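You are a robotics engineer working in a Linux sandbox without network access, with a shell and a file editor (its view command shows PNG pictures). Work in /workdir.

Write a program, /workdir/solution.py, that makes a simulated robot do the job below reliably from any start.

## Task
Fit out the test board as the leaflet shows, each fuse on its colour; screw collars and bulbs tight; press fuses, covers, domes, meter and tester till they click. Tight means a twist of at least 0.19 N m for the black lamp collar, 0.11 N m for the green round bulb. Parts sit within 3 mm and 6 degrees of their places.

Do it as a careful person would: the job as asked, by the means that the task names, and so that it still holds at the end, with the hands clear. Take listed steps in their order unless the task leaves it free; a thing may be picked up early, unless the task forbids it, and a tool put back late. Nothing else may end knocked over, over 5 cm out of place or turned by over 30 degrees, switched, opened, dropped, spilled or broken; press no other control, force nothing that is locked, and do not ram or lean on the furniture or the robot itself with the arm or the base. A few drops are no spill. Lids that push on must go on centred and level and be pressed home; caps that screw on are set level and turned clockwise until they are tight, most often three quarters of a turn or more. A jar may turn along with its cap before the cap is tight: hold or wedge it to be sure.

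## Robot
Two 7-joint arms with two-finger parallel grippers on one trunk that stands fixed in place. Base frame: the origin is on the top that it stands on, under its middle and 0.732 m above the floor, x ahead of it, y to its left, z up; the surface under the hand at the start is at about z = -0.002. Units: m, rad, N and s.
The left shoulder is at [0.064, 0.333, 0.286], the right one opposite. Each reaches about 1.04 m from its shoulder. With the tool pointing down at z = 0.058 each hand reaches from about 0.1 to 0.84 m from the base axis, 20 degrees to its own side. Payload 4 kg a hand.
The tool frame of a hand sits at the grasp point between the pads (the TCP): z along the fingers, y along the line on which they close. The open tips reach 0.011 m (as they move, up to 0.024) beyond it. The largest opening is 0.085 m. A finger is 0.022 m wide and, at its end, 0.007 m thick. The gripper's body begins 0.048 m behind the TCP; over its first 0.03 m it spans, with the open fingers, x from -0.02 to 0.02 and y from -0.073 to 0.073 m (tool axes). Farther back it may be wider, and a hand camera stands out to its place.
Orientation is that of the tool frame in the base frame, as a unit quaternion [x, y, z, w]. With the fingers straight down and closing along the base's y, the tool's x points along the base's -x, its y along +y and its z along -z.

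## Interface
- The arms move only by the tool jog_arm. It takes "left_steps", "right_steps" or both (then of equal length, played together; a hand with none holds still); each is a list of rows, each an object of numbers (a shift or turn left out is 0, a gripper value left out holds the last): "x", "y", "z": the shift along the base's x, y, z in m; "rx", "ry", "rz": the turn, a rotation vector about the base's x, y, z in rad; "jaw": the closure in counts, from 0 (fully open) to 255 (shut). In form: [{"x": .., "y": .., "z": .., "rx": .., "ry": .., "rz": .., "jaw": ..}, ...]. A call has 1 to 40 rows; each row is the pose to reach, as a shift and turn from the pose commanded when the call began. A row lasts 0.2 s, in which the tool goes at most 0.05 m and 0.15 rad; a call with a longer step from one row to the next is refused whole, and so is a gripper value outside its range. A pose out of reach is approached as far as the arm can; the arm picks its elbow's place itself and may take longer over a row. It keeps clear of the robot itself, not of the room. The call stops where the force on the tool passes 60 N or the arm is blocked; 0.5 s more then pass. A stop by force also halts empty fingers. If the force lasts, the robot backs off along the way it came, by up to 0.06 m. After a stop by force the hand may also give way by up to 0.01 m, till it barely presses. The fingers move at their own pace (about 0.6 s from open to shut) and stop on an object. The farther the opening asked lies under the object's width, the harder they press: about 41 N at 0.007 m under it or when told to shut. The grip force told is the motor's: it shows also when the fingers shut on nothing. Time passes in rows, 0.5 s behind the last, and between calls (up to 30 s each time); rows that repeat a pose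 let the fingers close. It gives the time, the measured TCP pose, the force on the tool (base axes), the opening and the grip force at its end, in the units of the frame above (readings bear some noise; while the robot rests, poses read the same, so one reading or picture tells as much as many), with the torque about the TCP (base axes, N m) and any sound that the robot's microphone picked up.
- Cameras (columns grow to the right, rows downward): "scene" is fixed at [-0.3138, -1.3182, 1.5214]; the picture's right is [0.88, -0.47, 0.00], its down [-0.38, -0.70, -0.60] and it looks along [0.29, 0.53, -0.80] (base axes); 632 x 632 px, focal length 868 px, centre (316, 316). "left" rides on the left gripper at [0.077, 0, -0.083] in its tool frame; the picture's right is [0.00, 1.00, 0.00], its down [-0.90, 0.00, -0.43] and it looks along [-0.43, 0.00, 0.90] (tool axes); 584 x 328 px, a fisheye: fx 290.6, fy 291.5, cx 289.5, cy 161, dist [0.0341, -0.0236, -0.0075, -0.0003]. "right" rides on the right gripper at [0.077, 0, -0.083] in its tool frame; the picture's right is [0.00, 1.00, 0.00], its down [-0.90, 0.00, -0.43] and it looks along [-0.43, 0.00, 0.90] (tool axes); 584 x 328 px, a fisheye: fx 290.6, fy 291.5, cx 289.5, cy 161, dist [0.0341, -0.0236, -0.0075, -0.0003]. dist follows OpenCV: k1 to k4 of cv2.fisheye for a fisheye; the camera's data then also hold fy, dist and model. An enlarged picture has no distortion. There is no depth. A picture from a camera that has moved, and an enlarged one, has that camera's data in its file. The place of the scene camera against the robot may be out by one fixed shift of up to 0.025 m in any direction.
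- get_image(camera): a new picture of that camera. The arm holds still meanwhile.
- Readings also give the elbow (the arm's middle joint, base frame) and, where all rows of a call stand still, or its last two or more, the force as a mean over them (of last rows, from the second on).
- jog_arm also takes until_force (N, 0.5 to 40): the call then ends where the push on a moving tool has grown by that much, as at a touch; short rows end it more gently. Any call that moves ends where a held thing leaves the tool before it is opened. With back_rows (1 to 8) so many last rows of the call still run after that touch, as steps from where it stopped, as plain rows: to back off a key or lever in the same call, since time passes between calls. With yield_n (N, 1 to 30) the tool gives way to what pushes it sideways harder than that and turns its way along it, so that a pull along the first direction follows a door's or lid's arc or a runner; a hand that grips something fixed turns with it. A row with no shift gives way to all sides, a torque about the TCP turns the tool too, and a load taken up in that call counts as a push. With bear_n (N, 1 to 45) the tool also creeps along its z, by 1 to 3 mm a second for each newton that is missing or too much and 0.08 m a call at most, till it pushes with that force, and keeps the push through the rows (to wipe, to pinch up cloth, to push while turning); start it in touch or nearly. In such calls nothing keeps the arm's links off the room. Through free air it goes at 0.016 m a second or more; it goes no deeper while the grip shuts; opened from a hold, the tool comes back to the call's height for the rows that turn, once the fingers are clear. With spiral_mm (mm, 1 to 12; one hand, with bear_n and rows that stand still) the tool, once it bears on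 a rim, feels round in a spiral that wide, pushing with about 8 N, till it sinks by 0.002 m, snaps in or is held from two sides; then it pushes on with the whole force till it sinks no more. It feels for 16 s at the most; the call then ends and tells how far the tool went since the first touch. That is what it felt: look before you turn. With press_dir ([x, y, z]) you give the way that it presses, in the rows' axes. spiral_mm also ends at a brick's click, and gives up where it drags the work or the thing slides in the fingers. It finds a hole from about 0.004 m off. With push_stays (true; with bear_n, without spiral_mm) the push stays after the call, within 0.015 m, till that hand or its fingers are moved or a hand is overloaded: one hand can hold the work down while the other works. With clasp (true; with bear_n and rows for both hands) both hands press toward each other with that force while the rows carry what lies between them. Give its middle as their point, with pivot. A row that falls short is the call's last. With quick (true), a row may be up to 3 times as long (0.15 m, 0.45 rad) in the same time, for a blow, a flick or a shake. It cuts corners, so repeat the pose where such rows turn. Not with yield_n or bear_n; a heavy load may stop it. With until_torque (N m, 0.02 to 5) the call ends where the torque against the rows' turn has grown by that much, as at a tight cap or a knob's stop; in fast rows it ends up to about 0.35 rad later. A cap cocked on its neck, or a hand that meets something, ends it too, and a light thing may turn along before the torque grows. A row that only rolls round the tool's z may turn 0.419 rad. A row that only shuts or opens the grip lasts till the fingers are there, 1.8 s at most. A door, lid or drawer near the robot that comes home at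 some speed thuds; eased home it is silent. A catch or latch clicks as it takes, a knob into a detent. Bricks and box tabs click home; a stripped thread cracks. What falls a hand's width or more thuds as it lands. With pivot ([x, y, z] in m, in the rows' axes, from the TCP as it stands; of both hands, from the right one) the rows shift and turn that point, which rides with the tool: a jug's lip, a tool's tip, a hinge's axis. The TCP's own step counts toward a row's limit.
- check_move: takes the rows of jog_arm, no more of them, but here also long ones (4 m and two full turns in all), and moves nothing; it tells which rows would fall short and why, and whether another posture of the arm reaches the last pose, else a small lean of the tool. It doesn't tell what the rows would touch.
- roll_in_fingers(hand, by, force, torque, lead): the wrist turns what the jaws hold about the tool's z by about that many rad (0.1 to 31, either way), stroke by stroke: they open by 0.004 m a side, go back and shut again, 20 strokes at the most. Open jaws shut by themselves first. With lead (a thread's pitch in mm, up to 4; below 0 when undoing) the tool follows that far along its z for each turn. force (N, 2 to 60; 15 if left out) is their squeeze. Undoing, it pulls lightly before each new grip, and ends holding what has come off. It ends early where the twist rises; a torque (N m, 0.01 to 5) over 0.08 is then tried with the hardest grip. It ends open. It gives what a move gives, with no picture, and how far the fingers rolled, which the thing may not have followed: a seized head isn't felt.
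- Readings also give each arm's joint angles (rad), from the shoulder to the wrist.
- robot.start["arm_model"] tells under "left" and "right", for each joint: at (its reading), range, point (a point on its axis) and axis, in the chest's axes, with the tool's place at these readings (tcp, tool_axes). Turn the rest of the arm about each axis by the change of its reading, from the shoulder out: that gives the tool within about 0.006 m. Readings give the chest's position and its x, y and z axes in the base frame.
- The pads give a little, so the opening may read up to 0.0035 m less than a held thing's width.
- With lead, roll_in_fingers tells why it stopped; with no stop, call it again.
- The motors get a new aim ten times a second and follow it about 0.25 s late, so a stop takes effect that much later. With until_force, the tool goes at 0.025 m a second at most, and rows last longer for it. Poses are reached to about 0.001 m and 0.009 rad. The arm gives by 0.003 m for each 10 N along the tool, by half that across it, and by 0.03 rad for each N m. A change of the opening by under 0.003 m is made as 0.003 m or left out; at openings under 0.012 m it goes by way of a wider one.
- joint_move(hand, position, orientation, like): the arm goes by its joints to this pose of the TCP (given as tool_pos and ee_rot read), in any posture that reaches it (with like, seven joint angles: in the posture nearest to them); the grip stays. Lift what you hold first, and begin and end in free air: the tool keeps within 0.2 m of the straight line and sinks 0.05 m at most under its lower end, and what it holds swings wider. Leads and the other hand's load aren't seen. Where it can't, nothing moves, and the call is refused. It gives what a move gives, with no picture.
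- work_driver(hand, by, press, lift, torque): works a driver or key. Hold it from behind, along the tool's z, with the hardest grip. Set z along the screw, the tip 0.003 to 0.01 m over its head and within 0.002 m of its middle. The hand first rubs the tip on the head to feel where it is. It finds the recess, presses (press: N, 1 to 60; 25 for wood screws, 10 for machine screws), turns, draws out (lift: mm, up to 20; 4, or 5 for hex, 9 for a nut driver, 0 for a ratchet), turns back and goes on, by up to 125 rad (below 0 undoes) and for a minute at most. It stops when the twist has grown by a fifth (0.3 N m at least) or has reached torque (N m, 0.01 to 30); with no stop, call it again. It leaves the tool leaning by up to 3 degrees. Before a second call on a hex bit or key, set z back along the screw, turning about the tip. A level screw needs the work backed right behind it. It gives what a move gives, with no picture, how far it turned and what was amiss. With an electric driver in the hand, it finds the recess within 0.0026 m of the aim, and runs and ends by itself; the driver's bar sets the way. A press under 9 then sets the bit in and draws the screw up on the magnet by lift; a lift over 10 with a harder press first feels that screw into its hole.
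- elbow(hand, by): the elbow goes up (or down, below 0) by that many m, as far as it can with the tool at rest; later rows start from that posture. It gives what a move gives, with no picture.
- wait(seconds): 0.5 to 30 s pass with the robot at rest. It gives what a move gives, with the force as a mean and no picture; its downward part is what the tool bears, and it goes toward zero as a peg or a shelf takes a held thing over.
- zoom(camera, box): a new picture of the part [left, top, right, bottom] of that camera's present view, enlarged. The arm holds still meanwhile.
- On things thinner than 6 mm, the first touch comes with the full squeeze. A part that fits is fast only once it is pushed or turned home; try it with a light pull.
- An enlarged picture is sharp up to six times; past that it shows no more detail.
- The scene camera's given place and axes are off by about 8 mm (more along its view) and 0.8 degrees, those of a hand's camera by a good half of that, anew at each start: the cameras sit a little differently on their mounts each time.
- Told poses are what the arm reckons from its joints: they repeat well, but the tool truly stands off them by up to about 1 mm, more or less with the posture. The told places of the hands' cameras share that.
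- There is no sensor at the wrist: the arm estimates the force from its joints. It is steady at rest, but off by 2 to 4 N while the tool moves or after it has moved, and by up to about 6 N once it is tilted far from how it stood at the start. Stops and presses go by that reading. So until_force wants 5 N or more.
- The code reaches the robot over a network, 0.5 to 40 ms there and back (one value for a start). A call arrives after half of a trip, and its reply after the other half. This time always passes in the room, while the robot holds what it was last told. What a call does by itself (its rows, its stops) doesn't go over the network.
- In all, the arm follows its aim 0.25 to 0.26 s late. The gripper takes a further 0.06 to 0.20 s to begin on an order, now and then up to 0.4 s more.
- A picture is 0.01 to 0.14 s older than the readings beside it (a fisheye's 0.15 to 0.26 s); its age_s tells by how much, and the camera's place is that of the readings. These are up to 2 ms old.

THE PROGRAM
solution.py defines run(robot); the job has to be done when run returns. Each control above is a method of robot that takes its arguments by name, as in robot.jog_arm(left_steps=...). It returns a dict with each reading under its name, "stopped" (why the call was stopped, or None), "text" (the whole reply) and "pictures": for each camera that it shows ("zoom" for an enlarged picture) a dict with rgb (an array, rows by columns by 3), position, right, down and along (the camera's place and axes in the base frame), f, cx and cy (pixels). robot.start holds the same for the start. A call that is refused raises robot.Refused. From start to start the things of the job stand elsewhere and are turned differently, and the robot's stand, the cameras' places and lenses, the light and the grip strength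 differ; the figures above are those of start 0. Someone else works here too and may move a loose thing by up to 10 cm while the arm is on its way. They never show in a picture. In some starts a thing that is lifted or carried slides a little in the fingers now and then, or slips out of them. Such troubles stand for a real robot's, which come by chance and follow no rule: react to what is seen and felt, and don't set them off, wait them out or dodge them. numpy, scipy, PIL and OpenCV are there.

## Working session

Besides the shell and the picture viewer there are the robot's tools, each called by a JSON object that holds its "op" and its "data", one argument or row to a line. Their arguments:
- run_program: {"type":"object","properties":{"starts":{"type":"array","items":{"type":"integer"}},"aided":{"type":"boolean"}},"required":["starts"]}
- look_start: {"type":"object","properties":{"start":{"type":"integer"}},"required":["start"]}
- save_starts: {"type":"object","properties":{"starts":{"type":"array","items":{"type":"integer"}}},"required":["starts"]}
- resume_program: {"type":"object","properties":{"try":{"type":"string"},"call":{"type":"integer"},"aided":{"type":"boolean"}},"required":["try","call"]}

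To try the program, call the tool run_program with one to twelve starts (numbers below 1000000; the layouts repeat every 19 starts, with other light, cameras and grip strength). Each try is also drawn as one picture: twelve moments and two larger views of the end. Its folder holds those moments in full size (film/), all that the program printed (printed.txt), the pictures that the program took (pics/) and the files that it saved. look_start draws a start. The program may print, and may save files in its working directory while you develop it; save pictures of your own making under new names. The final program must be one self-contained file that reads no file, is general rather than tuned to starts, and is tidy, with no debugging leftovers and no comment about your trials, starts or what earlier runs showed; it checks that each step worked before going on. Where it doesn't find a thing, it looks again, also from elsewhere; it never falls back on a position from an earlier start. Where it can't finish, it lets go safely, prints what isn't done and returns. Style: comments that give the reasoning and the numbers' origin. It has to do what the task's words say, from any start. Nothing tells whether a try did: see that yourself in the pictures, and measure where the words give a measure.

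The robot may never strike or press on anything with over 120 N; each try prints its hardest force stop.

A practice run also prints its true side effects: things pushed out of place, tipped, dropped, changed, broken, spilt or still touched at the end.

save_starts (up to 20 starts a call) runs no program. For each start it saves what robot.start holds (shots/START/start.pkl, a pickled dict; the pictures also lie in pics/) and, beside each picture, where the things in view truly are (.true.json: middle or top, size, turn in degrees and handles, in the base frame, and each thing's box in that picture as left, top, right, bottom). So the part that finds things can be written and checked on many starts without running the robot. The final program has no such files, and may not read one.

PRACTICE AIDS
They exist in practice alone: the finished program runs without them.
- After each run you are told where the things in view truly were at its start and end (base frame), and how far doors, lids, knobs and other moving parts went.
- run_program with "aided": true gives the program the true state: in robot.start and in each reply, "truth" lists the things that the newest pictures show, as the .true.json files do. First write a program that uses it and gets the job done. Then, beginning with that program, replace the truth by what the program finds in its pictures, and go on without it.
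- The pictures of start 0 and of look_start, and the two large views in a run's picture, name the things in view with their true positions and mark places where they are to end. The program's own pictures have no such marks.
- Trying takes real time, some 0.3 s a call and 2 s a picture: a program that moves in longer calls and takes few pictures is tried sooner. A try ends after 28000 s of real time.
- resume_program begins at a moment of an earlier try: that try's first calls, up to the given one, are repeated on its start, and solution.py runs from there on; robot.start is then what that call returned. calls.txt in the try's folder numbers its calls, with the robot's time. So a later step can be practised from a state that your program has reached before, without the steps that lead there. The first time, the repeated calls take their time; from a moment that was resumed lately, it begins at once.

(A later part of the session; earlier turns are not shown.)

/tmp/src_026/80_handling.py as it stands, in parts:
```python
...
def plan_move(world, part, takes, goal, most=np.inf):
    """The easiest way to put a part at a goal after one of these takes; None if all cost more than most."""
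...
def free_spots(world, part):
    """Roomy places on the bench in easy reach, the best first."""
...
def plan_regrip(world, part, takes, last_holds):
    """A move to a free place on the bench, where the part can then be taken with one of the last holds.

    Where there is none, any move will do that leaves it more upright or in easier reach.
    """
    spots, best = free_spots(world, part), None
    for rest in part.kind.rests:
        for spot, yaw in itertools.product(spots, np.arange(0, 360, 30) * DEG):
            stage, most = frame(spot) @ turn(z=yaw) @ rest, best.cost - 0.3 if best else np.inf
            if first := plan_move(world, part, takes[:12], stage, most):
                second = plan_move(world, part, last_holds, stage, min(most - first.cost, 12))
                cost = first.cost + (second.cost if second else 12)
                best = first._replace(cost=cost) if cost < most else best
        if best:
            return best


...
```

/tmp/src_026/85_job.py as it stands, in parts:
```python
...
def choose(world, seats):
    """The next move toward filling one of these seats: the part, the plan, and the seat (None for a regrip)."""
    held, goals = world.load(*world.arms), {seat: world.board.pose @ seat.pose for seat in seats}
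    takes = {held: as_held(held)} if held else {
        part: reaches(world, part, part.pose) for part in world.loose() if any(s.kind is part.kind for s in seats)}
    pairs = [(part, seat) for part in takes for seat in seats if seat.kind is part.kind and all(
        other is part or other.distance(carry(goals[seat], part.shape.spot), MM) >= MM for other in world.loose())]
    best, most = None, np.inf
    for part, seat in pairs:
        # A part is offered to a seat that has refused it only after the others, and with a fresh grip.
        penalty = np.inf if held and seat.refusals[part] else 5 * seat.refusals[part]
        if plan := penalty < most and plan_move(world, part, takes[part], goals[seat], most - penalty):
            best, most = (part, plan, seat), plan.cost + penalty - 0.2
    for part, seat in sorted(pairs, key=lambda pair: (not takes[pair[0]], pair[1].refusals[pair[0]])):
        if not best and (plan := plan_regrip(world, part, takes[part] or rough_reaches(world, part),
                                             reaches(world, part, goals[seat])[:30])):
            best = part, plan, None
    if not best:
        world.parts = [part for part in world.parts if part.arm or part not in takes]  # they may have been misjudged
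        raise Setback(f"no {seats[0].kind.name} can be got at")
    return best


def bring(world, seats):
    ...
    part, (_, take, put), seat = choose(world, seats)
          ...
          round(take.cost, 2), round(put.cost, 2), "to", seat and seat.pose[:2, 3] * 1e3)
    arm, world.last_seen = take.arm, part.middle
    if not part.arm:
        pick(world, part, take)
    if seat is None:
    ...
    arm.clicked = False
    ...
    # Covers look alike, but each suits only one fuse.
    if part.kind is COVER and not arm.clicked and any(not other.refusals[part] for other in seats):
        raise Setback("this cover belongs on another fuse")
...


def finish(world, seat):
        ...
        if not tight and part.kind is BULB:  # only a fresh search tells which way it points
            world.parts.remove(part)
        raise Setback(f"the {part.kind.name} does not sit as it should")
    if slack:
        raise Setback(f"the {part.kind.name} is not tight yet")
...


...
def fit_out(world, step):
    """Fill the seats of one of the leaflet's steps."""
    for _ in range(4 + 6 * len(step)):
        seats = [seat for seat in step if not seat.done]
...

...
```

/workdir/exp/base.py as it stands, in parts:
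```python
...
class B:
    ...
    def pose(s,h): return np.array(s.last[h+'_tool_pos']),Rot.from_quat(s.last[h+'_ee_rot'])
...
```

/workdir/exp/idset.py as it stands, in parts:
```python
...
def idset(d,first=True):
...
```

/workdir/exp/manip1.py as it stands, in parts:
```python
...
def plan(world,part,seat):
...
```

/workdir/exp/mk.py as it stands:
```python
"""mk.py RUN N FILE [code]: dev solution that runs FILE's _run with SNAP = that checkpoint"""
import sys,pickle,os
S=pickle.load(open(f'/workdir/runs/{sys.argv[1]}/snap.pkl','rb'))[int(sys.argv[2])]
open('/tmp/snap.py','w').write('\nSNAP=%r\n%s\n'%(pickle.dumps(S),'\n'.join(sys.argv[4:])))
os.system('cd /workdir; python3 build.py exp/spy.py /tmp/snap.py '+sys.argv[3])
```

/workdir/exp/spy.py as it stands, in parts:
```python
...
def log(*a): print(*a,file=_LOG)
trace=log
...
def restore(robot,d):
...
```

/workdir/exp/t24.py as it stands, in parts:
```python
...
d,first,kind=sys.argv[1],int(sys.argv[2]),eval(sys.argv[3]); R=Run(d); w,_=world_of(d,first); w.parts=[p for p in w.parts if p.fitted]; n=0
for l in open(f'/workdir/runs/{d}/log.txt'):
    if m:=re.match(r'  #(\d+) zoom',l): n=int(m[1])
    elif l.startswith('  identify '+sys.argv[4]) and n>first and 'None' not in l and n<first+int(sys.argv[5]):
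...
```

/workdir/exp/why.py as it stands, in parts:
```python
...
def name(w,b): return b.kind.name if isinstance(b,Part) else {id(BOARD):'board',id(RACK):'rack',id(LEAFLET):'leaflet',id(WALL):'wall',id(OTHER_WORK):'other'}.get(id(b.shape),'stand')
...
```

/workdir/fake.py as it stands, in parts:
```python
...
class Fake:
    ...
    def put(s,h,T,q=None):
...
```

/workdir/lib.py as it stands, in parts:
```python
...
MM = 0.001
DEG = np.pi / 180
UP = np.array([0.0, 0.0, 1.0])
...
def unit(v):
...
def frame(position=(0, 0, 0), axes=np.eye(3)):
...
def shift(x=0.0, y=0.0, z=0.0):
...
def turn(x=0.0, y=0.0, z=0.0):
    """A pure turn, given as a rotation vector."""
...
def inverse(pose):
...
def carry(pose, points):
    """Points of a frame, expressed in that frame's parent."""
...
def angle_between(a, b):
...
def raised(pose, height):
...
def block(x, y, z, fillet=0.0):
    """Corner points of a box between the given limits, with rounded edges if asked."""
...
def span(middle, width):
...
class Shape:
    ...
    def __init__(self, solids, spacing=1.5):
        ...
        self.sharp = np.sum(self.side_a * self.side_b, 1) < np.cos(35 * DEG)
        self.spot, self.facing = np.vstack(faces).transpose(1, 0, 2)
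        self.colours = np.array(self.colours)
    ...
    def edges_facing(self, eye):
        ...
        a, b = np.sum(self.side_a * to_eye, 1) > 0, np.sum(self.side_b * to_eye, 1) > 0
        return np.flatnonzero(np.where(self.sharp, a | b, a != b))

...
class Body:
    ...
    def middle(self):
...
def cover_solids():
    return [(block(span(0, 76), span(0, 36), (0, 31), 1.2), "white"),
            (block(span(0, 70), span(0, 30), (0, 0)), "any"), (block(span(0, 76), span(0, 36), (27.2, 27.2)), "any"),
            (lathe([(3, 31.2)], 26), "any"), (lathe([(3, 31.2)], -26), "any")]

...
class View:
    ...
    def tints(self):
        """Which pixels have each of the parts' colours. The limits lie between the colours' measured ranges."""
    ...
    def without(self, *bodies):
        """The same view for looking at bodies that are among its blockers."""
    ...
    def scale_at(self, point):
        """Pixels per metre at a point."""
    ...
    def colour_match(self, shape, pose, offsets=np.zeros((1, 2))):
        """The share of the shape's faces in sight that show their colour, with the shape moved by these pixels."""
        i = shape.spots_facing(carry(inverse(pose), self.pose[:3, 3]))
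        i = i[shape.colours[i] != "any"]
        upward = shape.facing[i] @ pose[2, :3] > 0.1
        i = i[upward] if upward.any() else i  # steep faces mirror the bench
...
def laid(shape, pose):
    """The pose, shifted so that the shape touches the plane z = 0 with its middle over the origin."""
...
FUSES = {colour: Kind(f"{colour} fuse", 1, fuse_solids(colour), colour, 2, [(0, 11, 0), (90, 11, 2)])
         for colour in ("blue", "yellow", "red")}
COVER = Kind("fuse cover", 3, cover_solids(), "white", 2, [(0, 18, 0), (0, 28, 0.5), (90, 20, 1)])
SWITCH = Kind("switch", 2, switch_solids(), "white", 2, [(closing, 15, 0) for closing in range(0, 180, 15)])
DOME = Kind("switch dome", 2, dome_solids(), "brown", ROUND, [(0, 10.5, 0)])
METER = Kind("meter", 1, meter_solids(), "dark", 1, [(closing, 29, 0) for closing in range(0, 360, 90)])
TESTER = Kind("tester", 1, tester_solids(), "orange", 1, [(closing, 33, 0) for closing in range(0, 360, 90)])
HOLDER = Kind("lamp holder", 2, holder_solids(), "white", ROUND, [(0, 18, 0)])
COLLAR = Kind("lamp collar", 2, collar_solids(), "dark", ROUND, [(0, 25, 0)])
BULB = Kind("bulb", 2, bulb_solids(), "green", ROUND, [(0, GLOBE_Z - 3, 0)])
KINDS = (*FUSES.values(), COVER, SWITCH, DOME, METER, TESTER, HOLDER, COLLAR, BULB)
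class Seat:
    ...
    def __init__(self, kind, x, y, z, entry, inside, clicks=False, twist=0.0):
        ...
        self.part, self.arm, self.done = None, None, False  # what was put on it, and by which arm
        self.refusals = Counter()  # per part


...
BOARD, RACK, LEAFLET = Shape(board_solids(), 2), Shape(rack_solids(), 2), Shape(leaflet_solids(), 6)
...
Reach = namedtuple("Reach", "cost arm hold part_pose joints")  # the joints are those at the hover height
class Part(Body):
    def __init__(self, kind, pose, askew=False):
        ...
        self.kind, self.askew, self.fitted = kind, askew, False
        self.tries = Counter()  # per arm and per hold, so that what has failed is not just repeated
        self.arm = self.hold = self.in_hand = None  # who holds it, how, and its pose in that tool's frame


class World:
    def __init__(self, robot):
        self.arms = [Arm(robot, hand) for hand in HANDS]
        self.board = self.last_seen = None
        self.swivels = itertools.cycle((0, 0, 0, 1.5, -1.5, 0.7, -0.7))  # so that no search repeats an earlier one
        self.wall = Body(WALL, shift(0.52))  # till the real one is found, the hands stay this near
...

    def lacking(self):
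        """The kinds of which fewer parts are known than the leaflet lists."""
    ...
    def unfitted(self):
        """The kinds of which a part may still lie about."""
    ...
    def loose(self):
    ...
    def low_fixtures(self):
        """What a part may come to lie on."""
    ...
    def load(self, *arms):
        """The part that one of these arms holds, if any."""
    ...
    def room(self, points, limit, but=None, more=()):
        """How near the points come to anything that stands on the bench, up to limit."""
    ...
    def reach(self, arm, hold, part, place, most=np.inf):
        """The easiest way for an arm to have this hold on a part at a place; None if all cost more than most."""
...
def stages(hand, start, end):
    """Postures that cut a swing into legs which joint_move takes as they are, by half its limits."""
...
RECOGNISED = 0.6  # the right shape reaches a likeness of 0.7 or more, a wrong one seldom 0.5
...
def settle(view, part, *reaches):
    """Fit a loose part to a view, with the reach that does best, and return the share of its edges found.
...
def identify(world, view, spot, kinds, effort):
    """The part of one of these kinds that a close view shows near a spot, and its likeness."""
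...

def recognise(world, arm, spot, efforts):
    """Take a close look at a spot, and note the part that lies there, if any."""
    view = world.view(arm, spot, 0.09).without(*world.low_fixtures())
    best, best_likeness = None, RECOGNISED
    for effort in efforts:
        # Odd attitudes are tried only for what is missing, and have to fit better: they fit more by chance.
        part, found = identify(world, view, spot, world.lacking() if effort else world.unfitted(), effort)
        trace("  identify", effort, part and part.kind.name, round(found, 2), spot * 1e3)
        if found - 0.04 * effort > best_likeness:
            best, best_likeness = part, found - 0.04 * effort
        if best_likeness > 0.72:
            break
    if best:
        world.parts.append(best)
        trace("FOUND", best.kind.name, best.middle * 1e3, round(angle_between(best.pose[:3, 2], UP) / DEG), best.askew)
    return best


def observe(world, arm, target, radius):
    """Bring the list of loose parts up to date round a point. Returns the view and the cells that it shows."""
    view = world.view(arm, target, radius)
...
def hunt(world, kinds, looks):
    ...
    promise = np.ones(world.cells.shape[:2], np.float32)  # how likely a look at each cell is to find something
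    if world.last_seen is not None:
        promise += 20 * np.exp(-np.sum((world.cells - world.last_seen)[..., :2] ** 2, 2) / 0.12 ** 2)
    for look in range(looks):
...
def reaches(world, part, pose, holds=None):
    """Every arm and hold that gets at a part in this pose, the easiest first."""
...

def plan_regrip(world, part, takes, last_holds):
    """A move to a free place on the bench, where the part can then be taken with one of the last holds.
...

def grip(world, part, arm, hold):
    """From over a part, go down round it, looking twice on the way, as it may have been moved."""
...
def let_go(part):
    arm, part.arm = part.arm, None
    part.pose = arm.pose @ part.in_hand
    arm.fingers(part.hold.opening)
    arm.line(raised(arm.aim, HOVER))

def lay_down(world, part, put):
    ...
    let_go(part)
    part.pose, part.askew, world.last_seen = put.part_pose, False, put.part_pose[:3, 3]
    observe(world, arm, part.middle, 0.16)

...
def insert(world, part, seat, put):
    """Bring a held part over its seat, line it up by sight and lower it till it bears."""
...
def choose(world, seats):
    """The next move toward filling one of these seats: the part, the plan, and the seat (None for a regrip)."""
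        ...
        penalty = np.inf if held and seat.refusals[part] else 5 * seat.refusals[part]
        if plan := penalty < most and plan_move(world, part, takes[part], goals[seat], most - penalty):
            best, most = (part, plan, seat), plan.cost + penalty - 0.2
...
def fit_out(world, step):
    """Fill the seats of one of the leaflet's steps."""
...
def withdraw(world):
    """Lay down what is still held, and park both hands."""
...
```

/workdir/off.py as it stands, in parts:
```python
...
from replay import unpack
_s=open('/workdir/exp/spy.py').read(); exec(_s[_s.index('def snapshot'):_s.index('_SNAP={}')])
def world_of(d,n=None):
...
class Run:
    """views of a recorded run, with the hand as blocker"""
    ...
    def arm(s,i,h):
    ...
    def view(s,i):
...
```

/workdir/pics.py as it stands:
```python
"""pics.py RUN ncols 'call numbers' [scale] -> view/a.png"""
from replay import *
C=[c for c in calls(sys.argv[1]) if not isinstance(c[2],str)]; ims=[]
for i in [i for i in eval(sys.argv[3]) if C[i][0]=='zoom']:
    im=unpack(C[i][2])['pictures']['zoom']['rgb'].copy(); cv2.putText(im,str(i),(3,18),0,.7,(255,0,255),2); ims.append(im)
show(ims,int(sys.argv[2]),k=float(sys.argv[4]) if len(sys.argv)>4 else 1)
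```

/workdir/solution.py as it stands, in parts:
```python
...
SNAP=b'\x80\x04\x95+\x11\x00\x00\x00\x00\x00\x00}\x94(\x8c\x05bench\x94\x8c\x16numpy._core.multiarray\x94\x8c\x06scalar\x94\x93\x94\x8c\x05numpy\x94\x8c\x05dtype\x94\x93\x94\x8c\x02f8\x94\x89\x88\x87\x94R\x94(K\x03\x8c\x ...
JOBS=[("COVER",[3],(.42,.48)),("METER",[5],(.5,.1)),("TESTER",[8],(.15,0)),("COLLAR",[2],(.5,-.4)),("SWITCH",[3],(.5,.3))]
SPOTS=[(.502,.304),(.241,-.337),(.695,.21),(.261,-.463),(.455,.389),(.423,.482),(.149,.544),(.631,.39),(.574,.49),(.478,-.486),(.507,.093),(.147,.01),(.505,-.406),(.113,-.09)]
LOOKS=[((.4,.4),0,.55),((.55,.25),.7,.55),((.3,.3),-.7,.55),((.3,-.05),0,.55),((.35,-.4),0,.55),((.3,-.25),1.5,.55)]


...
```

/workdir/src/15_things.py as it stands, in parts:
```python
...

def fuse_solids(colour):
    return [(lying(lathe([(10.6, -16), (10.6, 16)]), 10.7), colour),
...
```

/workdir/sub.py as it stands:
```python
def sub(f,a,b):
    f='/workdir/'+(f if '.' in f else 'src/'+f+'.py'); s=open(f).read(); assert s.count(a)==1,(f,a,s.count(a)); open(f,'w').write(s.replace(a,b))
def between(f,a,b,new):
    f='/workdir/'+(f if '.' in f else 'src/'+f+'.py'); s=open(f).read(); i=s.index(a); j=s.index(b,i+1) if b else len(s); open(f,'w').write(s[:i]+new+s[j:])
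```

```bash
cd /workdir && cat > exp/t31.py <<'E'
import sys,re,time; sys.path[:0]=['/workdir','/workdir/exp']
from off import *
np.set_printoptions(precision=1,suppress=True,linewidth=200)
TRUE={(.502,.304):(SWITCH,129),(.241,-.337):(HOLDER,96),(.695,.21):(SWITCH,90),(.261,-.463):(HOLDER,180),(.455,.389):(FUSES['red'],90),(.423,.482):(COVER,90),(.149,.544):(COVER,90),(.631,.39):(COVER,90),(.574,.49):(DOME,0),(.478,-.486):(DOME,180),(.507,.093):(METER,180),(.147,.01):(TESTER,90),(.505,-.406):(COLLAR,180),(.113,-.09):(COLLAR,111)}
d='028_start157'; R=Run(d); w,_=world_of(d); P=w.parts; w.parts=[]; n=0; out={}
print([(p.kind.name,p.middle*1e3) for p in P if p.kind in (SWITCH,METER,COLLAR)])
for l in open(f'/workdir/runs/{d}/log.txt'):
    if m:=re.match(r'  #(\d+) zoom',l): n=int(m[1])
    elif l.startswith('LOOK'):
        spot=np.array(l.split('[')[1].strip(' ]\n').split(),float)*MM; v=R.view(n); v.blockers=[b for b in v.blockers if b.shape not in (BOARD,RACK)]
        key=tuple(spot[:2].round(3)); kind,tilt=TRUE[key]; s=f'#{n}'
        for e in (0,1):
            p,lk=identify(w,v,spot,[kind] if e else KINDS[KINDS.index(kind):],e)
            s+=' %s%d:%.2f'%(p.kind.name[-4:] if p.kind is not kind else '',round(angle_between(p.pose[:3,2],UP)/DEG),lk) if p else ' -'
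        if p and kind is COVER: s+=str(p.pose[:2,2])
        out.setdefault((kind.name,tilt,key),[]).append(s)
for k,v in out.items(): print(k[:2],' | '.join(v))
E
python3 exp/t31.py;  L=$(grep -B1 '^LOOK' runs/028_start157/log.txt | grep zoom | sed 's/ *#\([0-9]*\).*/\1/' | tr '\n' ','); python3 pics.py 028_start157 8 "[$L]" 0.3
```

```text
[('meter', array([508.9,  91.2,  14.7])), ('switch', array([500.8, 300.7,  11.7])), ('switch', array([689.7, 213.5,  17.7])), ('lamp collar', array([ 506.7, -402.9,   13.1])), ('lamp collar', array([ 131.2, -137.6,   24.2]))]
('switch', 129) #75 lder0:0.26 129:0.97 | #82 lder0:0.27 129:0.92 | #90 lder0:0.35 129:0.85
('red fuse', 90) #76 over0:0.25 - | #84 itch0:0.13 - | #91 over0:0.14 -
('fuse cover', 90) #77 0:0.63 90:0.99[-0.5  0.9] | #85 0:0.52 90:0.82[-0.5  0.9] | #92 0:0.53 90:0.97[-0.5  0.9]
('fuse cover', 90) #78 - - | #93 - -
('fuse cover', 90) #79 0:0.41 90:0.98[-0.9  0.5] | #86 0:0.57 90:0.99[-0.9  0.5]
('switch dome', 0) #80 0:0.89 180:0.46 | #87 0:0.91 180:0.48
('switch', 90) #83 0:0.12 90:0.78
('meter', 180) #88 0:0.35 81:0.61 | #94 0:0.36 180:0.76 | #97 0:0.46 180:0.95
('lamp holder', 96) #96 0:0.15 96:0.66 | #103 0:0.23 96:0.74 | #108 0:0.17 96:0.70
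('tester', 90) #98 9:0.47 90:0.83
('lamp collar', 111) #99 0:0.36 111:0.86 | #112 0:0.34 111:0.85
('lamp holder', 180) #104 0:0.34 180:0.99 | #109 0:0.23 180:0.79
('switch dome', 180) #105 0:0.53 180:0.83 | #110 0:0.53 180:0.84
('lamp collar', 180) #106 0:0.49 180:0.90 | #111 - -
```

View /workdir/view/a.png

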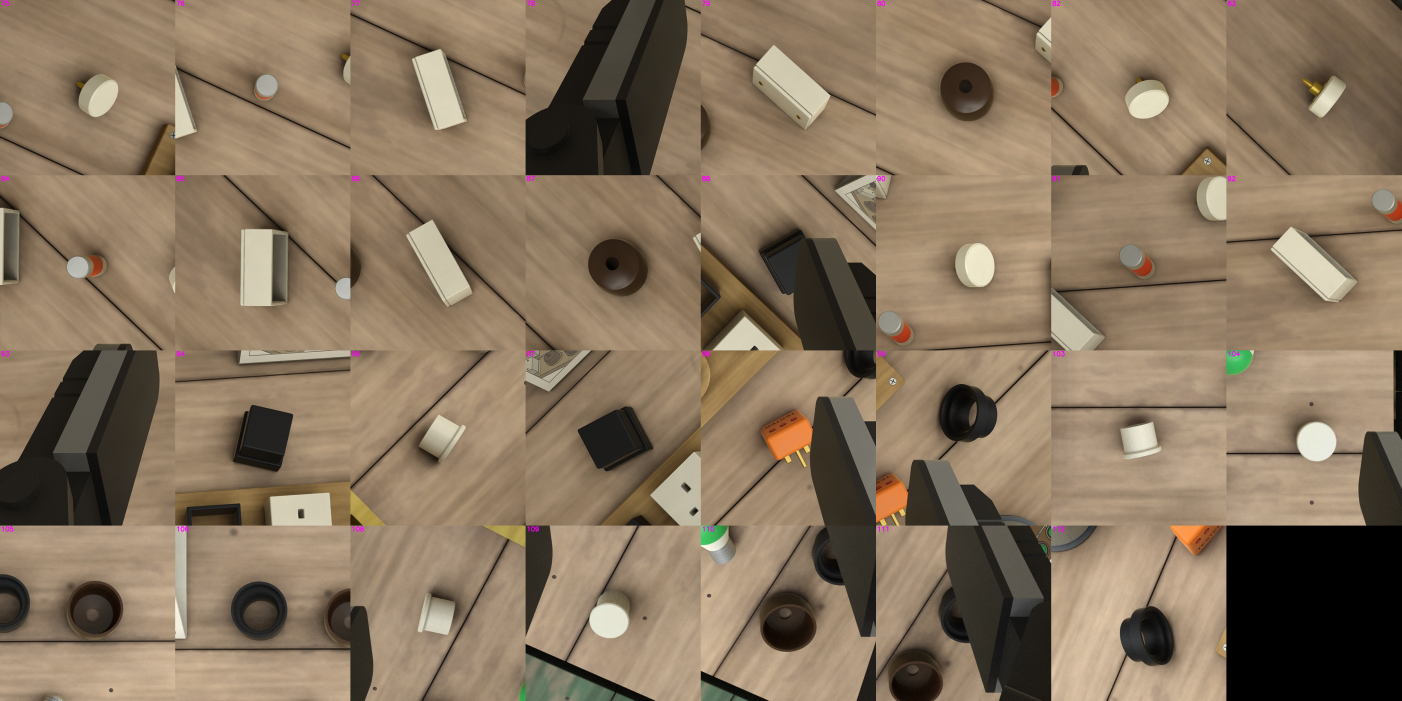

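```bash
cd /workdir
for e in 0 1; do python3 - $e <<'E'
import sys; sys.path.insert(0,'/workdir')
from off import *
e=int(sys.argv[1]); d='026_start155'; R=Run(d,460); w,_=world_of(d,176); w.parts=[]
for n,spot in ((184,(32.1,-716.45,10.39)),(188,(32.1,-716.45,10.39)),(171,(-52,-710,10))):
    v=R.view(n); p,l=identify(w,v,np.array(spot)*MM,[COVER],e); print(e,n,round(l,2),round(angle_between(p.pose[:3,2],UP)/DEG))
E
done; python3 - <<'E'
import sys; sys.path.insert(0,'/workdir')
from off import *
d='028_start157'; R=Run(d); w,_=world_of(d); f=[p for p in w.parts if p.kind is FUSES['red']][0]
for n in (76,84,91):
    v=R.view(n); s=v.scale_at(f.middle); print(n,v.tints['red'].sum()/(s*MM)**2, v.tints['orange'].sum()/(s*MM)**2,settle(v,f,5*MM),v.colour_match(f.shape,f.pose))
E
```

```text
0 184 0.9 0
0 188 0.87 0
0 171 0.95 0
1 184 0.99 180
1 188 0.98 180
1 171 0.56 180
76 0.0 47.53074170830858 0.8521274328231812 [0.]
84 61.123999180284706 148.1253118821498 0.8903376460075378 [0.]
91 136.301922351936 65.13304022501634 0.8356386423110962 [0.86]
```

```bash
cd /workdir && python3 - <<'E'
from sub import *
between('70_finding','def recognise','def observe','''def recognise(world, arm, spot, efforts):
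    """Take a close look at a spot, and note the part that lies there, if any."""
    view = world.view(arm, spot, 0.09).without(*world.low_fixtures())
    best, best_likeness = None, RECOGNISED
    for effort in efforts:
        # Odd attitudes are tried only for what is missing, and have to fit better: they fit more by chance.
        kinds = world.lacking() if effort else world.unfitted()
        if best_likeness > 0.72:  # the kind is sure, but a cover has the same outline upside down
            kinds = [best.kind] if effort == 1 else []
        part, found = identify(world, view, spot, kinds, effort)
        trace("  identify", effort, part and part.kind.name, round(found, 2), spot * 1e3)
        if found - 0.04 * effort > best_likeness:
            best, best_likeness = part, found - 0.04 * effort
    if best:
        world.add(best)
        trace("FOUND", best.kind.name, best.middle * 1e3, round(angle_between(best.pose[:3, 2], UP) / DEG), best.askew)
    return best


''')
sub('50_world','''        self.tries = Counter()  # per arm and per hold, so that what has failed is not just repeated
''','''        self.tries = Counter()  # per arm and per hold, so that what has failed is not just repeated
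        self.offers = Counter()  # per seat
''')
sub('50_world','''        self.board = self.last_seen = None
''','''        self.board, self.lost = None, {}  # of each kind, the part that went missing last
''')
sub('50_world','''    def lacking(self):''','''    def lose(self, part):
        """Strike off a part that is not, or may not be, as it was thought to lie."""
        self.parts.remove(part)
        self.lost[part.kind] = part

    def add(self, part):
        """Note a part. If it has been found again, what was tried with it still counts."""
        known = self.lost.pop(part.kind, part)
        part.tries, part.offers = known.tries, known.offers
        self.parts.append(part)

    def lacking(self):''')
sub('70_finding','            world.parts.remove(part)','            world.lose(part)')
sub('70_finding','''    if world.last_seen is not None:
        promise += 20 * np.exp(-np.sum((world.cells - world.last_seen)[..., :2] ** 2, 2) / 0.12 ** 2)''','''    for part in world.lost.values():
        promise += 20 * np.exp(-np.sum((world.cells - part.middle)[..., :2] ** 2, 2) / 0.12 ** 2)''')
sub('80_handling','            world.parts.remove(part)','            world.lose(part)')
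sub('80_handling','''    part.pose, part.askew, world.last_seen = put.part_pose, False, put.part_pose[:3, 3]
''','''    world.lose(part)  # it may topple or roll
''')
sub('85_job','''        world.parts = [part for part in world.parts if part.arm or part not in takes]  # they may have been misjudged
''','''        for part in [] if held else takes:  # they may have been misjudged
            world.lose(part)
''')
sub('85_job','    arm, world.last_seen = take.arm, part.middle\n','    arm = take.arm\n')
sub('85_job','''points
            world.parts.remove(part)''','''points
            world.lose(part)''')
sub('85_job','''                world.parts.remove(part)
                world.last_seen = arm.pose[:3, 3]
''','''                part.pose = arm.pose @ part.in_hand
                world.lose(part)
''')
s=open('src/85_job.py').read()
s=s.replace('seat.refusals[part]','part.offers[seat]').replace('pair[1].refusals[pair[0]]','pair[0].offers[pair[1]]').replace('other.refusals[part]','part.offers[other]').replace('4 + 6 * len(step)','8 + 8 * len(step)')
open('src/85_job.py','w').write(s)
sub('45_kinds','        self.refusals = Counter()  # per part\n','')
E
grep -n "refusals\|last_seen" src/*.py exp/spy.py; python3 build.py; cat exp/idset.py | head -40
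```

```text
"""all recognise() views of recorded runs before the first checkpoint, labelled with the snapshot's parts"""
import sys,re,glob; sys.path.insert(0,'/workdir')
from off import *
def idset(d,first=True):
    R=Run(d); out=[]; n=None
    for l in open(f'/workdir/runs/{d}/log.txt'):
        if first and l.startswith('CHECKPOINT'): break
        m=re.match(r'  #(\d+) zoom',l)
        if m: n=int(m[1])
        elif l.startswith('  identify') and n:
            spot=np.array(l.split('[')[1].strip(' ]\n').split(),float)*MM; v=R.view(n); v.n=n; n=None
            near=[p for p in R.w.parts if np.linalg.norm(p.middle-spot)<.03]
            p=near[0] if near else None
            if d[-3:]=='122' and np.linalg.norm(spot[:2]-(.21,-.839))<.02: p=Part(HOLDER,None,True)
            if p and p.askew and p.kind is HOLDER: p.askew=False; p.pose=shift(*spot[:2],R.w.bench)
            out.append((v.without(*R.w.low_fixtures()),spot,p))
    return R.w,out
RUNS=[os.path.basename(d) for d in sorted(glob.glob('/workdir/runs/018_*'))]
if __name__=='__main__':
    S={}; OBS={}
    for d in RUNS:
        w,L=idset(d)
        for v,spot,p in L:
            if p:
                q=copy.copy(p); lk=settle(v,q,4*MM); c=v.colour_match(q.shape,q.pose)[0]; S.setdefault(p.kind.name,[]).append((lk,c)); OBS.setdefault(p.kind,[]).append((v,q.pose))
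    for k,a in S.items(): a=np.array(a); print('%-12s %2d support'%(k,len(a)),np.percentile(a[:,0],[0,20,50]),'colour',np.percentile(a[:,1],[0,20,50]))
    for k in (HOLDER,DOME,COLLAR,SWITCH): print(k.name); fitgeo(k.shape,OBS[k])
    from exp.t16 import crop
    show([crop(v,Body(k.shape,P).middle,.04,330,[Body(k.shape,P)]) for k in (HOLDER,DOME) for v,P in OBS[k][::5][:4]],4)
```

```bash
cd /workdir && cat > exp/t32.py <<'E'
import sys,re,time; sys.path[:0]=['/workdir','/workdir/exp']
from idset import *
S={}
for d in sorted(glob.glob('/workdir/runs/'+sys.argv[1])):
    d=os.path.basename(d); w,L=idset(d); w.parts=[]
    for v,spot,p in L:
        if p and p.kind is not BULB and not p.askew:
            a,la=identify(w,v,spot,[p.kind],0); b,lb=identify(w,v,spot,[p.kind],1)
            S.setdefault(p.kind.name,[]).append((round(la-lb,2),round(la,2),d[-3:],v.n,b and round(angle_between(b.pose[:3,2],UP)/DEG)))
for k,a in S.items(): print(k,len(a),[tuple(float(x) if isinstance(x,float) else x for x in t) for t in sorted(a,key=lambda t:t[0])[:5]])
E
sed -i 's/R=Run(d); out/R=Run(d,130 if first else 9999); out/' exp/idset.py
(OMP_NUM_THREADS=1 timeout 560 python3 exp/t32.py '026_start15*' > /tmp/a.txt 2>&1 & OMP_NUM_THREADS=1 timeout 560 python3 exp/t32.py '026_start1[67]*' > /tmp/b.txt 2>&1; wait); cat /tmp/a.txt /tmp/b.txt
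```

```text
meter 6 [(0.29, 0.82, '153', 39, 180), (0.3, 0.78, '152', 32, 180), (0.32, 0.77, '156', 53, 81), (0.41, 0.95, '157', 39, 180), (0.43, 0.95, '155', 42, 180)]
switch dome 14 [(0.05, 0.54, '153', 41, 180), (0.11, 0.48, '153', 56, 180), (0.12, 0.71, '157', 40, 180), (0.17, 0.75, '157', 58, 180), (0.21, 0.7, '156', 37, 180)]
fuse cover 18 [(0.02, 0.67, '156', 44, 90), (0.1, 0.72, '153', 40, 180), (0.1, 0.72, '153', 42, 180), (0.11, 0.69, '155', 45, 91), (0.12, 0.73, '156', 66, 180)]
switch 12 [(0.12, 0.72, '156', 39, 129), (0.17, 0.83, '159', 39, 129), (0.2, 0.79, '153', 47, 129), (0.22, 0.78, '159', 40, 129), (0.23, 0.82, '153', 46, 129)]
yellow fuse 6 [(0.0, 0.81, '155', 51, 180), (-0.0, 0.7, '156', 45, 180), (0.0, 0.8, '159', 41, 180), (0.01, 0.79, '152', 38, 180), (0.01, 0.75, '157', 48, 180)]
blue fuse 6 [(0.01, 0.8, '153', 66, 180), (0.01, 0.76, '156', 42, 180), (0.01, 0.83, '157', 49, 180), (0.01, 0.82, '159', 42, 180), (0.76, 0.86, '155', 50, 90)]
lamp collar 11 [(0.38, 0.85, '157', 57, 111), (0.41, 0.78, '157', 56, 180), (0.41, 0.8, '159', 56, 180), (0.46, 0.86, '153', 50, 111), (0.46, 0.85, '156', 55, 180)]
tester 6 [(0.13, 0.76, '155', 58, 15), (0.14, 0.85, '157', 63, 15), (0.18, 0.85, '159', 51, 15), (0.19, 0.85, '152', 45, 15), (0.22, 0.87, '153', 54, 15)]
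lamp holder 12 [(0.25, 0.97, '157', 60, 180), (0.27, 0.94, '153', 60, 180), (0.29, 0.92, '153', 58, 180), (0.33, 0.96, '152', 49, 180), (0.34, 0.81, '155', 63, 96)]
red fuse 6 [(-0.0, 0.72, '152', 57, 180), (0.01, 0.86, '153', 49, 180), (0.01, 0.84, '155', 49, 180), (0.01, 0.67, '156', 46, 180), (0.01, 0.84, '159', 43, 180)]
meter 6 [(0.21, 0.92, '169', 35, 81), (0.3, 0.83, '164', 36, 180), (0.46, 0.89, '167', 54, 180), (0.49, 0.86, '170', 32, 81), (0.52, 0.91, '160', 35, 81)]
switch dome 12 [(0.08, 0.72, '170', 51, 180), (0.12, 0.65, '163', 52, 180), (0.13, 0.72, '163', 37, 180), (0.26, 0.78, '170', 33, 180), (0.27, 0.67, '160', 52, 180)]
fuse cover 18 [(0.08, 0.69, '163', 36, 180), (0.09, 0.64, '164', 39, 180), (0.11, 0.73, '167', 33, 180), (0.14, 0.76, '163', 38, 180), (0.15, 0.8, '170', 36, 180)]
switch 12 [(0.15, 0.79, '163', 40, 129), (0.15, 0.75, '164', 43, 129), (0.21, 0.88, '160', 43, 129), (0.22, 0.84, '160', 44, 129), (0.23, 0.84, '170', 39, 129)]
red fuse 6 [(0.0, 0.83, '163', 43, 180), (-0.0, 0.71, '164', 45, 180), (0.0, 0.77, '170', 44, 180), (0.01, 0.79, '160', 45, 180), (0.01, 0.89, '167', 57, 180)]
yellow fuse 7 [(-0.19, 0.0, '160', 46, 90), (0.0, 0.72, '164', 46, 180), (0.0, 0.9, '170', 43, 180), (0.01, 0.87, '160', 64, 180), (0.01, 0.82, '163', 61, 180)]
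lamp collar 12 [(0.36, 0.78, '160', 54, 180), (0.36, 0.81, '169', 53, 180), (0.4, 0.8, '164', 53, 180), (0.4, 0.79, '167', 49, 180), (0.42, 0.88, '163', 56, 180)]
lamp holder 12 [(0.13, 0.87, '164', 58, 180), (0.22, 0.92, '169', 55, 180), (0.3, 0.83, '167', 47, 96), (0.32, 0.85, '170', 53, 96), (0.4, 0.83, '163', 54, 96)]
blue fuse 6 [(0.0, 0.85, '160', 63, 180), (0.0, 0.75, '164', 42, 180), (-0.0, 0.87, '170', 42, 180), (0.01, 0.85, '163', 44, 180), (0.01, 0.82, '169', 42, 180)]
tester 5 [(0.07, 0.8, '169', 56, 15), (0.18, 0.81, '164', 52, 15), (0.21, 0.89, '163', 50, 15), (0.21, 0.87, '167', 43, 15), (0.25, 0.8, '170', 35, 15)]
```

```bash
cd /workdir && grep -n "\.solid\b" src/*.py; python3 - <<'E'
from sub import *
sub('15_things','''(block(span(0, 70), span(0, 30), (0, 0)), "any"), (block(span(0, 76), span(0, 36), (27.2, 27.2)), "any"),
''','''(block(span(0, 76), span(0, 36), (27.2, 27.2)), "groove"), (block(span(0, 70), span(0, 30), (0, 0)), "any"),
''')
sub('10_shape','''        self.spot, self.facing = np.vstack(faces)''','''        self.groove = np.array([colour == "groove" for _, colour in solids])[self.solid]
        self.spot, self.facing = np.vstack(faces)''')
sub('10_shape','''        return np.flatnonzero(np.where(self.sharp, a | b, a != b))''','''        shut = self.groove & (abs(unit(eye)[2]) > 0.7)  # a groove round a thing shows only from the side
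        return np.flatnonzero(np.where(self.sharp, a | b, a != b) & ~shut)''')
sub('20_view','''        i = i[shape.colours[i] != "any"]
''','''        i = i[np.isin(shape.colours[i], list(self.tints))]
''')
E
python3 build.py; sed -i 's/if p and p.kind is not BULB/if p and p.kind in eval(sys.argv[2])/' exp/t32.py; (OMP_NUM_THREADS=1 timeout 560 python3 exp/t32.py '026_start1*' '[COVER]' > /tmp/a.txt 2>&1 &  python3 exp/t31.py | grep cover; wait); cat /tmp/a.txt
```

```text
src/10_shape.py:54:        self.solid = np.concatenate([np.full(len(e), i) for i, e in enumerate(edges)])
('fuse cover', 90) #77 0:0.48 90:0.99[-0.5  0.9] | #85 0:0.64 90:0.82[-0.5  0.9] | #92 0:0.36 90:0.97[-0.5  0.9]
('fuse cover', 90) #78 - - | #93 - -
('fuse cover', 90) #79 0:0.45 90:0.98[-0.9  0.5] | #86 0:0.33 90:0.99[-0.9  0.5]
fuse cover 36 [(0.24, 0.89, '156', 44, 90), (0.27, 0.99, '163', 39, 90), (0.32, 0.72, '169', 34, 180), (0.33, 0.77, '170', 62, 180), (0.35, 0.99, '153', 43, 90)]
```

```bash
cd /workdir && python3 - <<'E'
from sub import *
sub('80_handling','''    spots, best = free_spots(world, part), None
    for rest in part.kind.rests:
''','''    spots, best, stages = free_spots(world, part), None, list(part.kind.rests)
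    if part.kind is DOME:  # it cannot lie on its side, but tips upright from 55 degrees; the camera needs the 15 mm
        stages.insert(1, raised(laid(part.shape, turn(y=55 * DEG)), 15 * MM))
    for rest in stages:
''')
sub('85_job','''        if plan := penalty < most and plan_move(''','''        if part.kind is SWITCH and part.pose[2, 2] < 0.7:  # its screws, which have to line up, do not show
            continue
        if plan := penalty < most and plan_move(''')
s=open('src/80_handling.py').read().replace('spots, best, stages =','spots, best, lies =').replace('stages.insert','lies.insert').replace('for rest in stages','for rest in lies'); open('src/80_handling.py','w').write(s)
E
python3 build.py; cat > exp/t33.py <<'E'
"""fallen parts at random places: how many regrips till a seat plan"""
import sys,time,glob; sys.path[:0]=['/workdir','/workdir/exp']
from off import *
rng=np.random.default_rng(int(sys.argv[1])); runs=[os.path.basename(d) for d in sorted(glob.glob('/workdir/runs/026_*')) if '155' not in d]
for kind in eval(sys.argv[2]):
  for r,rest in enumerate(kind.rests):
    if not r and kind is not BULB: continue
    out=[]
    for trial in range(int(sys.argv[3])):
        d=runs[rng.integers(len(runs))]; S=pickle.load(open(f'/workdir/runs/{d}/snap.pkl','rb'))
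        n=max(n for n in S if sum(KINDS[k] is kind and f for k,_,_,f in S[n]['parts'])<kind.count and sum(KINDS[k] is kind for k,_,_,f in S[n]['parts'])==kind.count)
        w,steps=world_of(d,n); seats=[s for st in steps for s in st if s.kind is kind and not s.done]
        p=[p for p in w.loose() if p.kind is kind][0]; p.askew=False; home=p.middle*(1,1,0)+w.bench*UP; k=0
        while 1:
            k+=1; p.pose=frame(home+np.r_[rng.normal(size=2)*(.05+k*.002),0])@turn(z=rng.uniform(0,7))@rest
            if w.room(carry(p.pose,p.shape.spot),5*MM,p)>2*MM: break
        s=''; t=time.time()
        for k in range(5):
            try: q,plan,seat=choose(w,seats)
            except Setback: s+='FAIL'+d[-3:]+str(p.middle[:2].round(2)); break
            if seat: s+='S%d'%round(angle_between(plan.put.hold.pose[:3,2],-UP)/DEG); break
            p.pose=plan.put.part_pose; a=round(angle_between(p.pose[:3,2],UP)/DEG); s+='%d>'%a
            if a==55: p.pose=frame(p.middle*(1,1,0)+w.bench*UP)
        out.append(s+'(%.0fs)'%(time.time()-t))
    print(kind.name,round(angle_between(rest[:3,2],UP)/DEG),' '.join(out),flush=True)
E
(OMP_NUM_THREADS=1 timeout 560 python3 exp/t33.py 0 '[COVER,SWITCH,DOME,HOLDER,COLLAR]' 5 > /tmp/a.txt 2>&1 & OMP_NUM_THREADS=1 timeout 560 python3 exp/t33.py 1 '[METER,TESTER,BULB,FUSES["red"]]' 4 > /tmp/b.txt 2>&1; wait); cat /tmp/a.txt /tmp/b.txt
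```

```text
fuse cover 90 S45(0s) S27(1s) S45(0s) S54(1s) 90>S27(3s)
fuse cover 90 S45(0s) 90>S45(2s) S54(0s) S27(0s) 90>S27(2s)
fuse cover 180 90>S36(2s) 90>S27(2s) 90>S36(2s) 90>S18(3s) 90>S27(3s)
switch 90 0>S0(6s) 0>S0(7s) 90>90>90>90>90>(18s) 90>0>S0(11s) 0>S9(7s)
switch 90 90>0>S0(12s) 0>S9(5s) 90>90>90>90>90>(18s) 90>90>90>90>90>(20s) 0>S0(7s)
switch 129 90>90>90>90>90>(19s) 90>0>S0(12s) 90>0>S0(13s) 90>90>90>90>90>(16s) 90>90>0>S0(16s)
switch 129 90>90>90>90>90>(23s) 90>0>S0(10s) 90>90>90>90>90>(21s) 90>0>S0(12s) 90>90>90>90>90>(22s)
switch dome 180 180>180>180>180>180>(15s) 55>S0(3s) 55>S18(2s) 55>S0(3s) 55>S9(3s)
lamp holder 96 96>S36(3s) 96>S54(3s) S54(0s) 96>S36(2s) 96>S36(2s)
lamp holder 180 96>S36(3s) 96>S54(3s) 96>S36(3s) 96>S36(3s) 96>S36(3s)
lamp collar 111 S63(0s) S63(0s) 111>S45(3s) S63(0s) S63(0s)
lamp collar 180 111>S45(3s) 111>S45(4s) 111>S63(3s) 111>S45(3s) 111>S45(3s)
meter 81 S36(0s) S36(0s) S45(0s) 0>S0(2s)
meter 81 S27(0s) S54(0s) S27(0s) S27(0s)
meter 81 S63(0s) 0>S0(8s) S45(0s) S45(0s)
meter 81 S45(0s) S45(0s) S27(0s) S54(0s)
meter 180 81>S36(2s) 81>S27(2s) 81>S27(2s) 180>180>180>180>180>(11s)
tester 15 S9(0s) S9(0s) S9(0s) S18(0s)
tester 15 S18(1s) S18(1s) S9(1s) S9(1s)
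tester 90 9>S9(2s) S45(0s) S36(0s) 90>S27(2s)
tester 90 S36(0s) 90>S36(2s) 90>S54(21s) S45(0s)
tester 90 S54(0s) S45(0s) 90>S27(2s) S45(0s)
tester 90 15>S9(2s) S54(0s) S36(0s) 9>S9(2s)
tester 179 90>90>S27(3s) 90>S36(2s) 90>90>S27(4s) 90>90>S27(3s)
tester 180 179>179>179>179>179>(9s) 90>S36(2s) 90>9>S9(3s) 90>S45(2s)
bulb 77 S63(0s) S63(0s) S63(0s) S63(0s)
red fuse 90 S63(0s) S54(0s) 90>S27(2s) S36(0s)
red fuse 180 90>S36(1s) 180>90>S27(4s) 90>S36(2s) 90>S36(2s)
```

```bash
cd /workdir && python3 - <<'E'
from sub import *
between('80_handling','def plan_regrip','def grip','''def plan_regrip(world, part, takes, next_holds):
    """A move that lays a part on a free place, as upright as it can and best so that one of the next holds suits."""
    spots, best, lies = free_spots(world, part), None, list(part.kind.rests)
    if part.kind is DOME:  # it cannot lie on its side, but tips upright from 55 degrees; the camera needs the 15 mm
        lies.insert(1, raised(laid(part.shape, turn(y=55 * DEG)), 15 * MM))
    for lie in lies:
        places = [frame(spot) @ turn(z=yaw) @ lie for spot in spots for yaw in np.arange(0, 360, 30) * DEG]
        for place in places:
            most = best.cost - 0.3 if best else np.inf
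            if first := plan_move(world, part, takes, place, most):
                second = plan_move(world, part, next_holds, place, min(most - first.cost, 15))
                cost = first.cost + (second.cost if second else 15)
                best = first._replace(cost=cost) if cost < most else best
        if best:
            return best
        # It takes more than one move to lay the part like this, so the holds that do it may come next, too.
        more = [reach._replace(cost=reach.cost + 3) for place in places[:24] for reach in reaches(world, part, place)]
        dearest_first = sorted(next_holds + more, key=lambda reach: -reach.cost)
        next_holds = list({(reach.arm, id(reach.hold)): reach for reach in dearest_first}.values())


''')
sub('70_finding','''    if best:
        world.add(best)
''','''    if best:
        if best.kind in FUSES.values():  # it is the same all round its axis, so any side can count as its top
            axis = shift(z=FUSE_AXIS * MM)
            best.pose = best.pose @ axis @ turn(x=np.arctan2(-best.pose[2, 1], best.pose[2, 2])) @ inverse(axis)
        world.add(best)
''')
s=open('src/15_things.py').read().replace(', 10.7)',', FUSE_AXIS)').replace('def fuse_solids','FUSE_AXIS = 10.7\n\n\ndef fuse_solids'); open('src/15_things.py','w').write(s)
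E
python3 build.py; (OMP_NUM_THREADS=1 timeout 570 python3 exp/t33.py 0 '[DOME,SWITCH]' 5 > /tmp/a.txt 2>&1 & OMP_NUM_THREADS=1 timeout 570 python3 exp/t33.py 1 '[METER,TESTER,BULB,COVER,HOLDER,COLLAR]' 4 > /tmp/b.txt 2>&1; wait); cat /tmp/a.txt /tmp/b.txt
```

```text
switch dome 180 55>S18(9s) 55>S0(9s) 55>S0(12s) 55>S9(10s) 55>S9(10s)
switch 90 0>S9(8s) 0>S9(6s) 90>0>S0(55s) 0>S0(8s) FAIL159[0.59 0.07](117s)
switch 90 0>S9(7s) 0>S0(7s) 0>S0(6s) 0>S0(5s) 0>S9(5s)
meter 81 S36(0s) S36(0s) S45(0s) 0>S0(2s)
meter 81 S27(0s) S54(0s) S27(0s) S27(0s)
meter 81 S63(0s) 0>S0(8s) S45(0s) S45(0s)
meter 81 S45(0s) S45(0s) S27(0s) S54(0s)
meter 180 81>S36(19s) 81>S27(18s) 81>S27(40s) 81>S27(15s)
tester 15 S9(0s) S9(0s) S9(0s) S18(0s)
tester 15 S18(1s) S18(1s) S9(1s) S9(1s)
tester 90 9>S9(2s) S45(0s) S36(0s) 90>S27(57s)
tester 90 S36(0s) 90>S36(38s) 90>S54(64s) S45(0s)
tester 90 S54(0s) S45(1s) 90>S27(43s) S45(0s)
tester 90 9>S9(2s) S54(0s) S36(0s) 9>S9(1s)
tester 179 90>S27(42s) 90>S36(35s) 90>S27(41s) 90>S27(43s)
```

```bash
cd /workdir && python3 - <<'E'
from sub import *
between('80_handling','def plan_regrip','def grip','''def plan_regrip(world, part, takes, last_holds):
    """A move that lays a part on a free place, as upright as it can, where one of the last holds then suits.

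    Where none does, the place is best where it can be taken from nearest its top, to turn it up further.
    """
    next_holds = last_holds + [Reach(8 + 6 * angle_between(hold.pose[:3, 2], -UP), arm, hold, None, None)
                               for hold in part.kind.holds for arm in world.arms]
    spots, best, lies = free_spots(world, part), None, list(part.kind.rests)
    if part.kind is DOME:  # it cannot lie on its side, but tips upright from 55 degrees; the camera needs the 15 mm
        lies.insert(1, raised(laid(part.shape, turn(y=55 * DEG)), 15 * MM))
    for lie in lies:
        for spot, yaw in itertools.product(spots, np.arange(0, 360, 30) * DEG):
            place, most = frame(spot) @ turn(z=yaw) @ lie, best.cost - 0.3 if best else np.inf
            first = plan_move(world, part, takes, place, most)
            if second := first and plan_move(world, part, next_holds, place, most - first.cost):
                best = first._replace(cost=first.cost + second.cost)
        if best:
            return best


''')
E
python3 build.py; sed -i "s/str(p.middle\[:2\].round(2))/str((carry(inverse(w.board.pose),p.middle)*1e3).round())+str((carry(inverse(w.board.pose),[b for b in w.fixtures if b.shape is LEAFLET][0].pose[:3,3])*1e3).round())/" exp/t33.py; (OMP_NUM_THREADS=1 timeout 570 python3 exp/t33.py 0 '[DOME,SWITCH,COVER,HOLDER,COLLAR]' 5 > /tmp/a.txt 2>&1 & OMP_NUM_THREADS=1 timeout 570 python3 exp/t33.py 1 '[METER,TESTER,BULB,BULB,BULB]' 4 > /tmp/b.txt 2>&1; wait); cat /tmp/a.txt /tmp/b.txt
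```

```text
switch dome 180 55>S18(2s) 55>S0(3s) 55>S0(2s) 55>S9(2s) 55>S9(3s)
switch 90 0>S9(7s) 0>S9(6s) 90>0>S0(13s) 0>S0(7s) FAIL159[280. 145.  21.][236. -86.   1.](16s)
switch 90 0>S9(7s) 0>S0(7s) 0>S0(8s) 0>S0(7s) 0>S9(5s)
switch 129 90>0>S0(11s) 90>0>S9(11s) 90>0>S9(12s) 129>90>0>S0(22s) 90>0>S0(11s)
switch 129 90>0>S0(11s) 90>0>S0(8s) 90>0>S0(12s) 90>0>S9(10s) 90>0>S0(10s)
fuse cover 90 90>S36(2s) 90>S27(3s) S18(1s) S18(1s) S18(1s)
fuse cover 90 S45(0s) S45(0s) S45(0s) S45(0s) 90>S27(2s)
fuse cover 180 90>S27(3s) 180>90>S18(4s) 90>S36(2s) 90>S27(3s) 90>S27(2s)
lamp holder 96 S36(0s) 96>S36(3s) S54(0s) S63(0s) 96>S54(2s)
lamp holder 180 96>S36(3s) 96>S45(2s) 96>S54(2s) 96>S36(3s) 96>S54(2s)
lamp collar 111 111>S45(2s) S63(0s) S63(0s) S45(0s) 111>S45(3s)
lamp collar 180 111>S63(2s) 111>S63(2s) 111>S45(2s) 111>S45(3s) 111>S63(3s)
meter 81 S36(0s) S36(0s) S45(0s) 0>S0(2s)
meter 81 S27(0s) S54(0s) S27(0s) S27(0s)
meter 81 S63(0s) 0>S0(8s) S45(0s) S45(0s)
meter 81 S45(0s) S45(0s) S27(0s) S54(0s)
meter 180 81>S36(2s) 81>S27(2s) 81>S27(2s) 81>S27(2s)
tester 15 S9(0s) S9(0s) S9(0s) S18(0s)
tester 15 S18(1s) S18(1s) S9(1s) S9(1s)
tester 90 9>S9(2s) S45(0s) S36(0s) 90>S27(2s)
tester 90 S36(0s) 90>S36(2s) 90>S27(22s) S45(0s)
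tester 90 S54(0s) S45(0s) 90>S27(2s) S45(0s)
tester 90 9>S9(2s) S54(0s) S36(0s) 9>S9(2s)
tester 179 90>S27(2s) 90>S27(3s) 90>S27(2s) 90>S27(2s)
tester 180 90>9>S9(5s) 90>S27(2s) 90>S36(2s) 90>S36(3s)
bulb 77 S63(0s) S63(0s) S63(0s) S63(0s)
bulb 77 S63(0s) S63(0s) S63(0s) S63(0s)
bulb 77 S63(0s) S54(0s) S63(0s) S27(0s)
```

```bash
cd /workdir && cat > exp/goon2.py <<'E'


def _run(robot):
    world,steps=restore(robot,_pickle.loads(SNAP))
    try:
        for step in world.steps:
            for p in world.loose():
                if p.kind is step[0].kind and p.kind not in FUSES.values(): world.lose(p)
            if not all(s.done for s in step): fit_out(world, step)
    except (Setback, robot.Refused) as setback:
        print(f"Giving up: {setback}")
    withdraw(world)
    print([seat.kind.name for step in world.steps for seat in step if not seat.done])
E
python3 exp/mk.py 028_start157 114 exp/goon2.py; tail -2 runs/028_start157/calls.txt; grep "^== .*fuse [lr]" runs/026_start157/log.txt
```

```text
547 1108.6 s joint_move
548 1112.5 s joint_move
== blue fuse right lean 0 cost 0.04 0.26 to [-52.  34.]
== red fuse left lean 0 cost 0.77 0.15 to [-52. 150.]
== yellow fuse left lean 0 cost 0.31 0.3 to [-52.  92.]
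```

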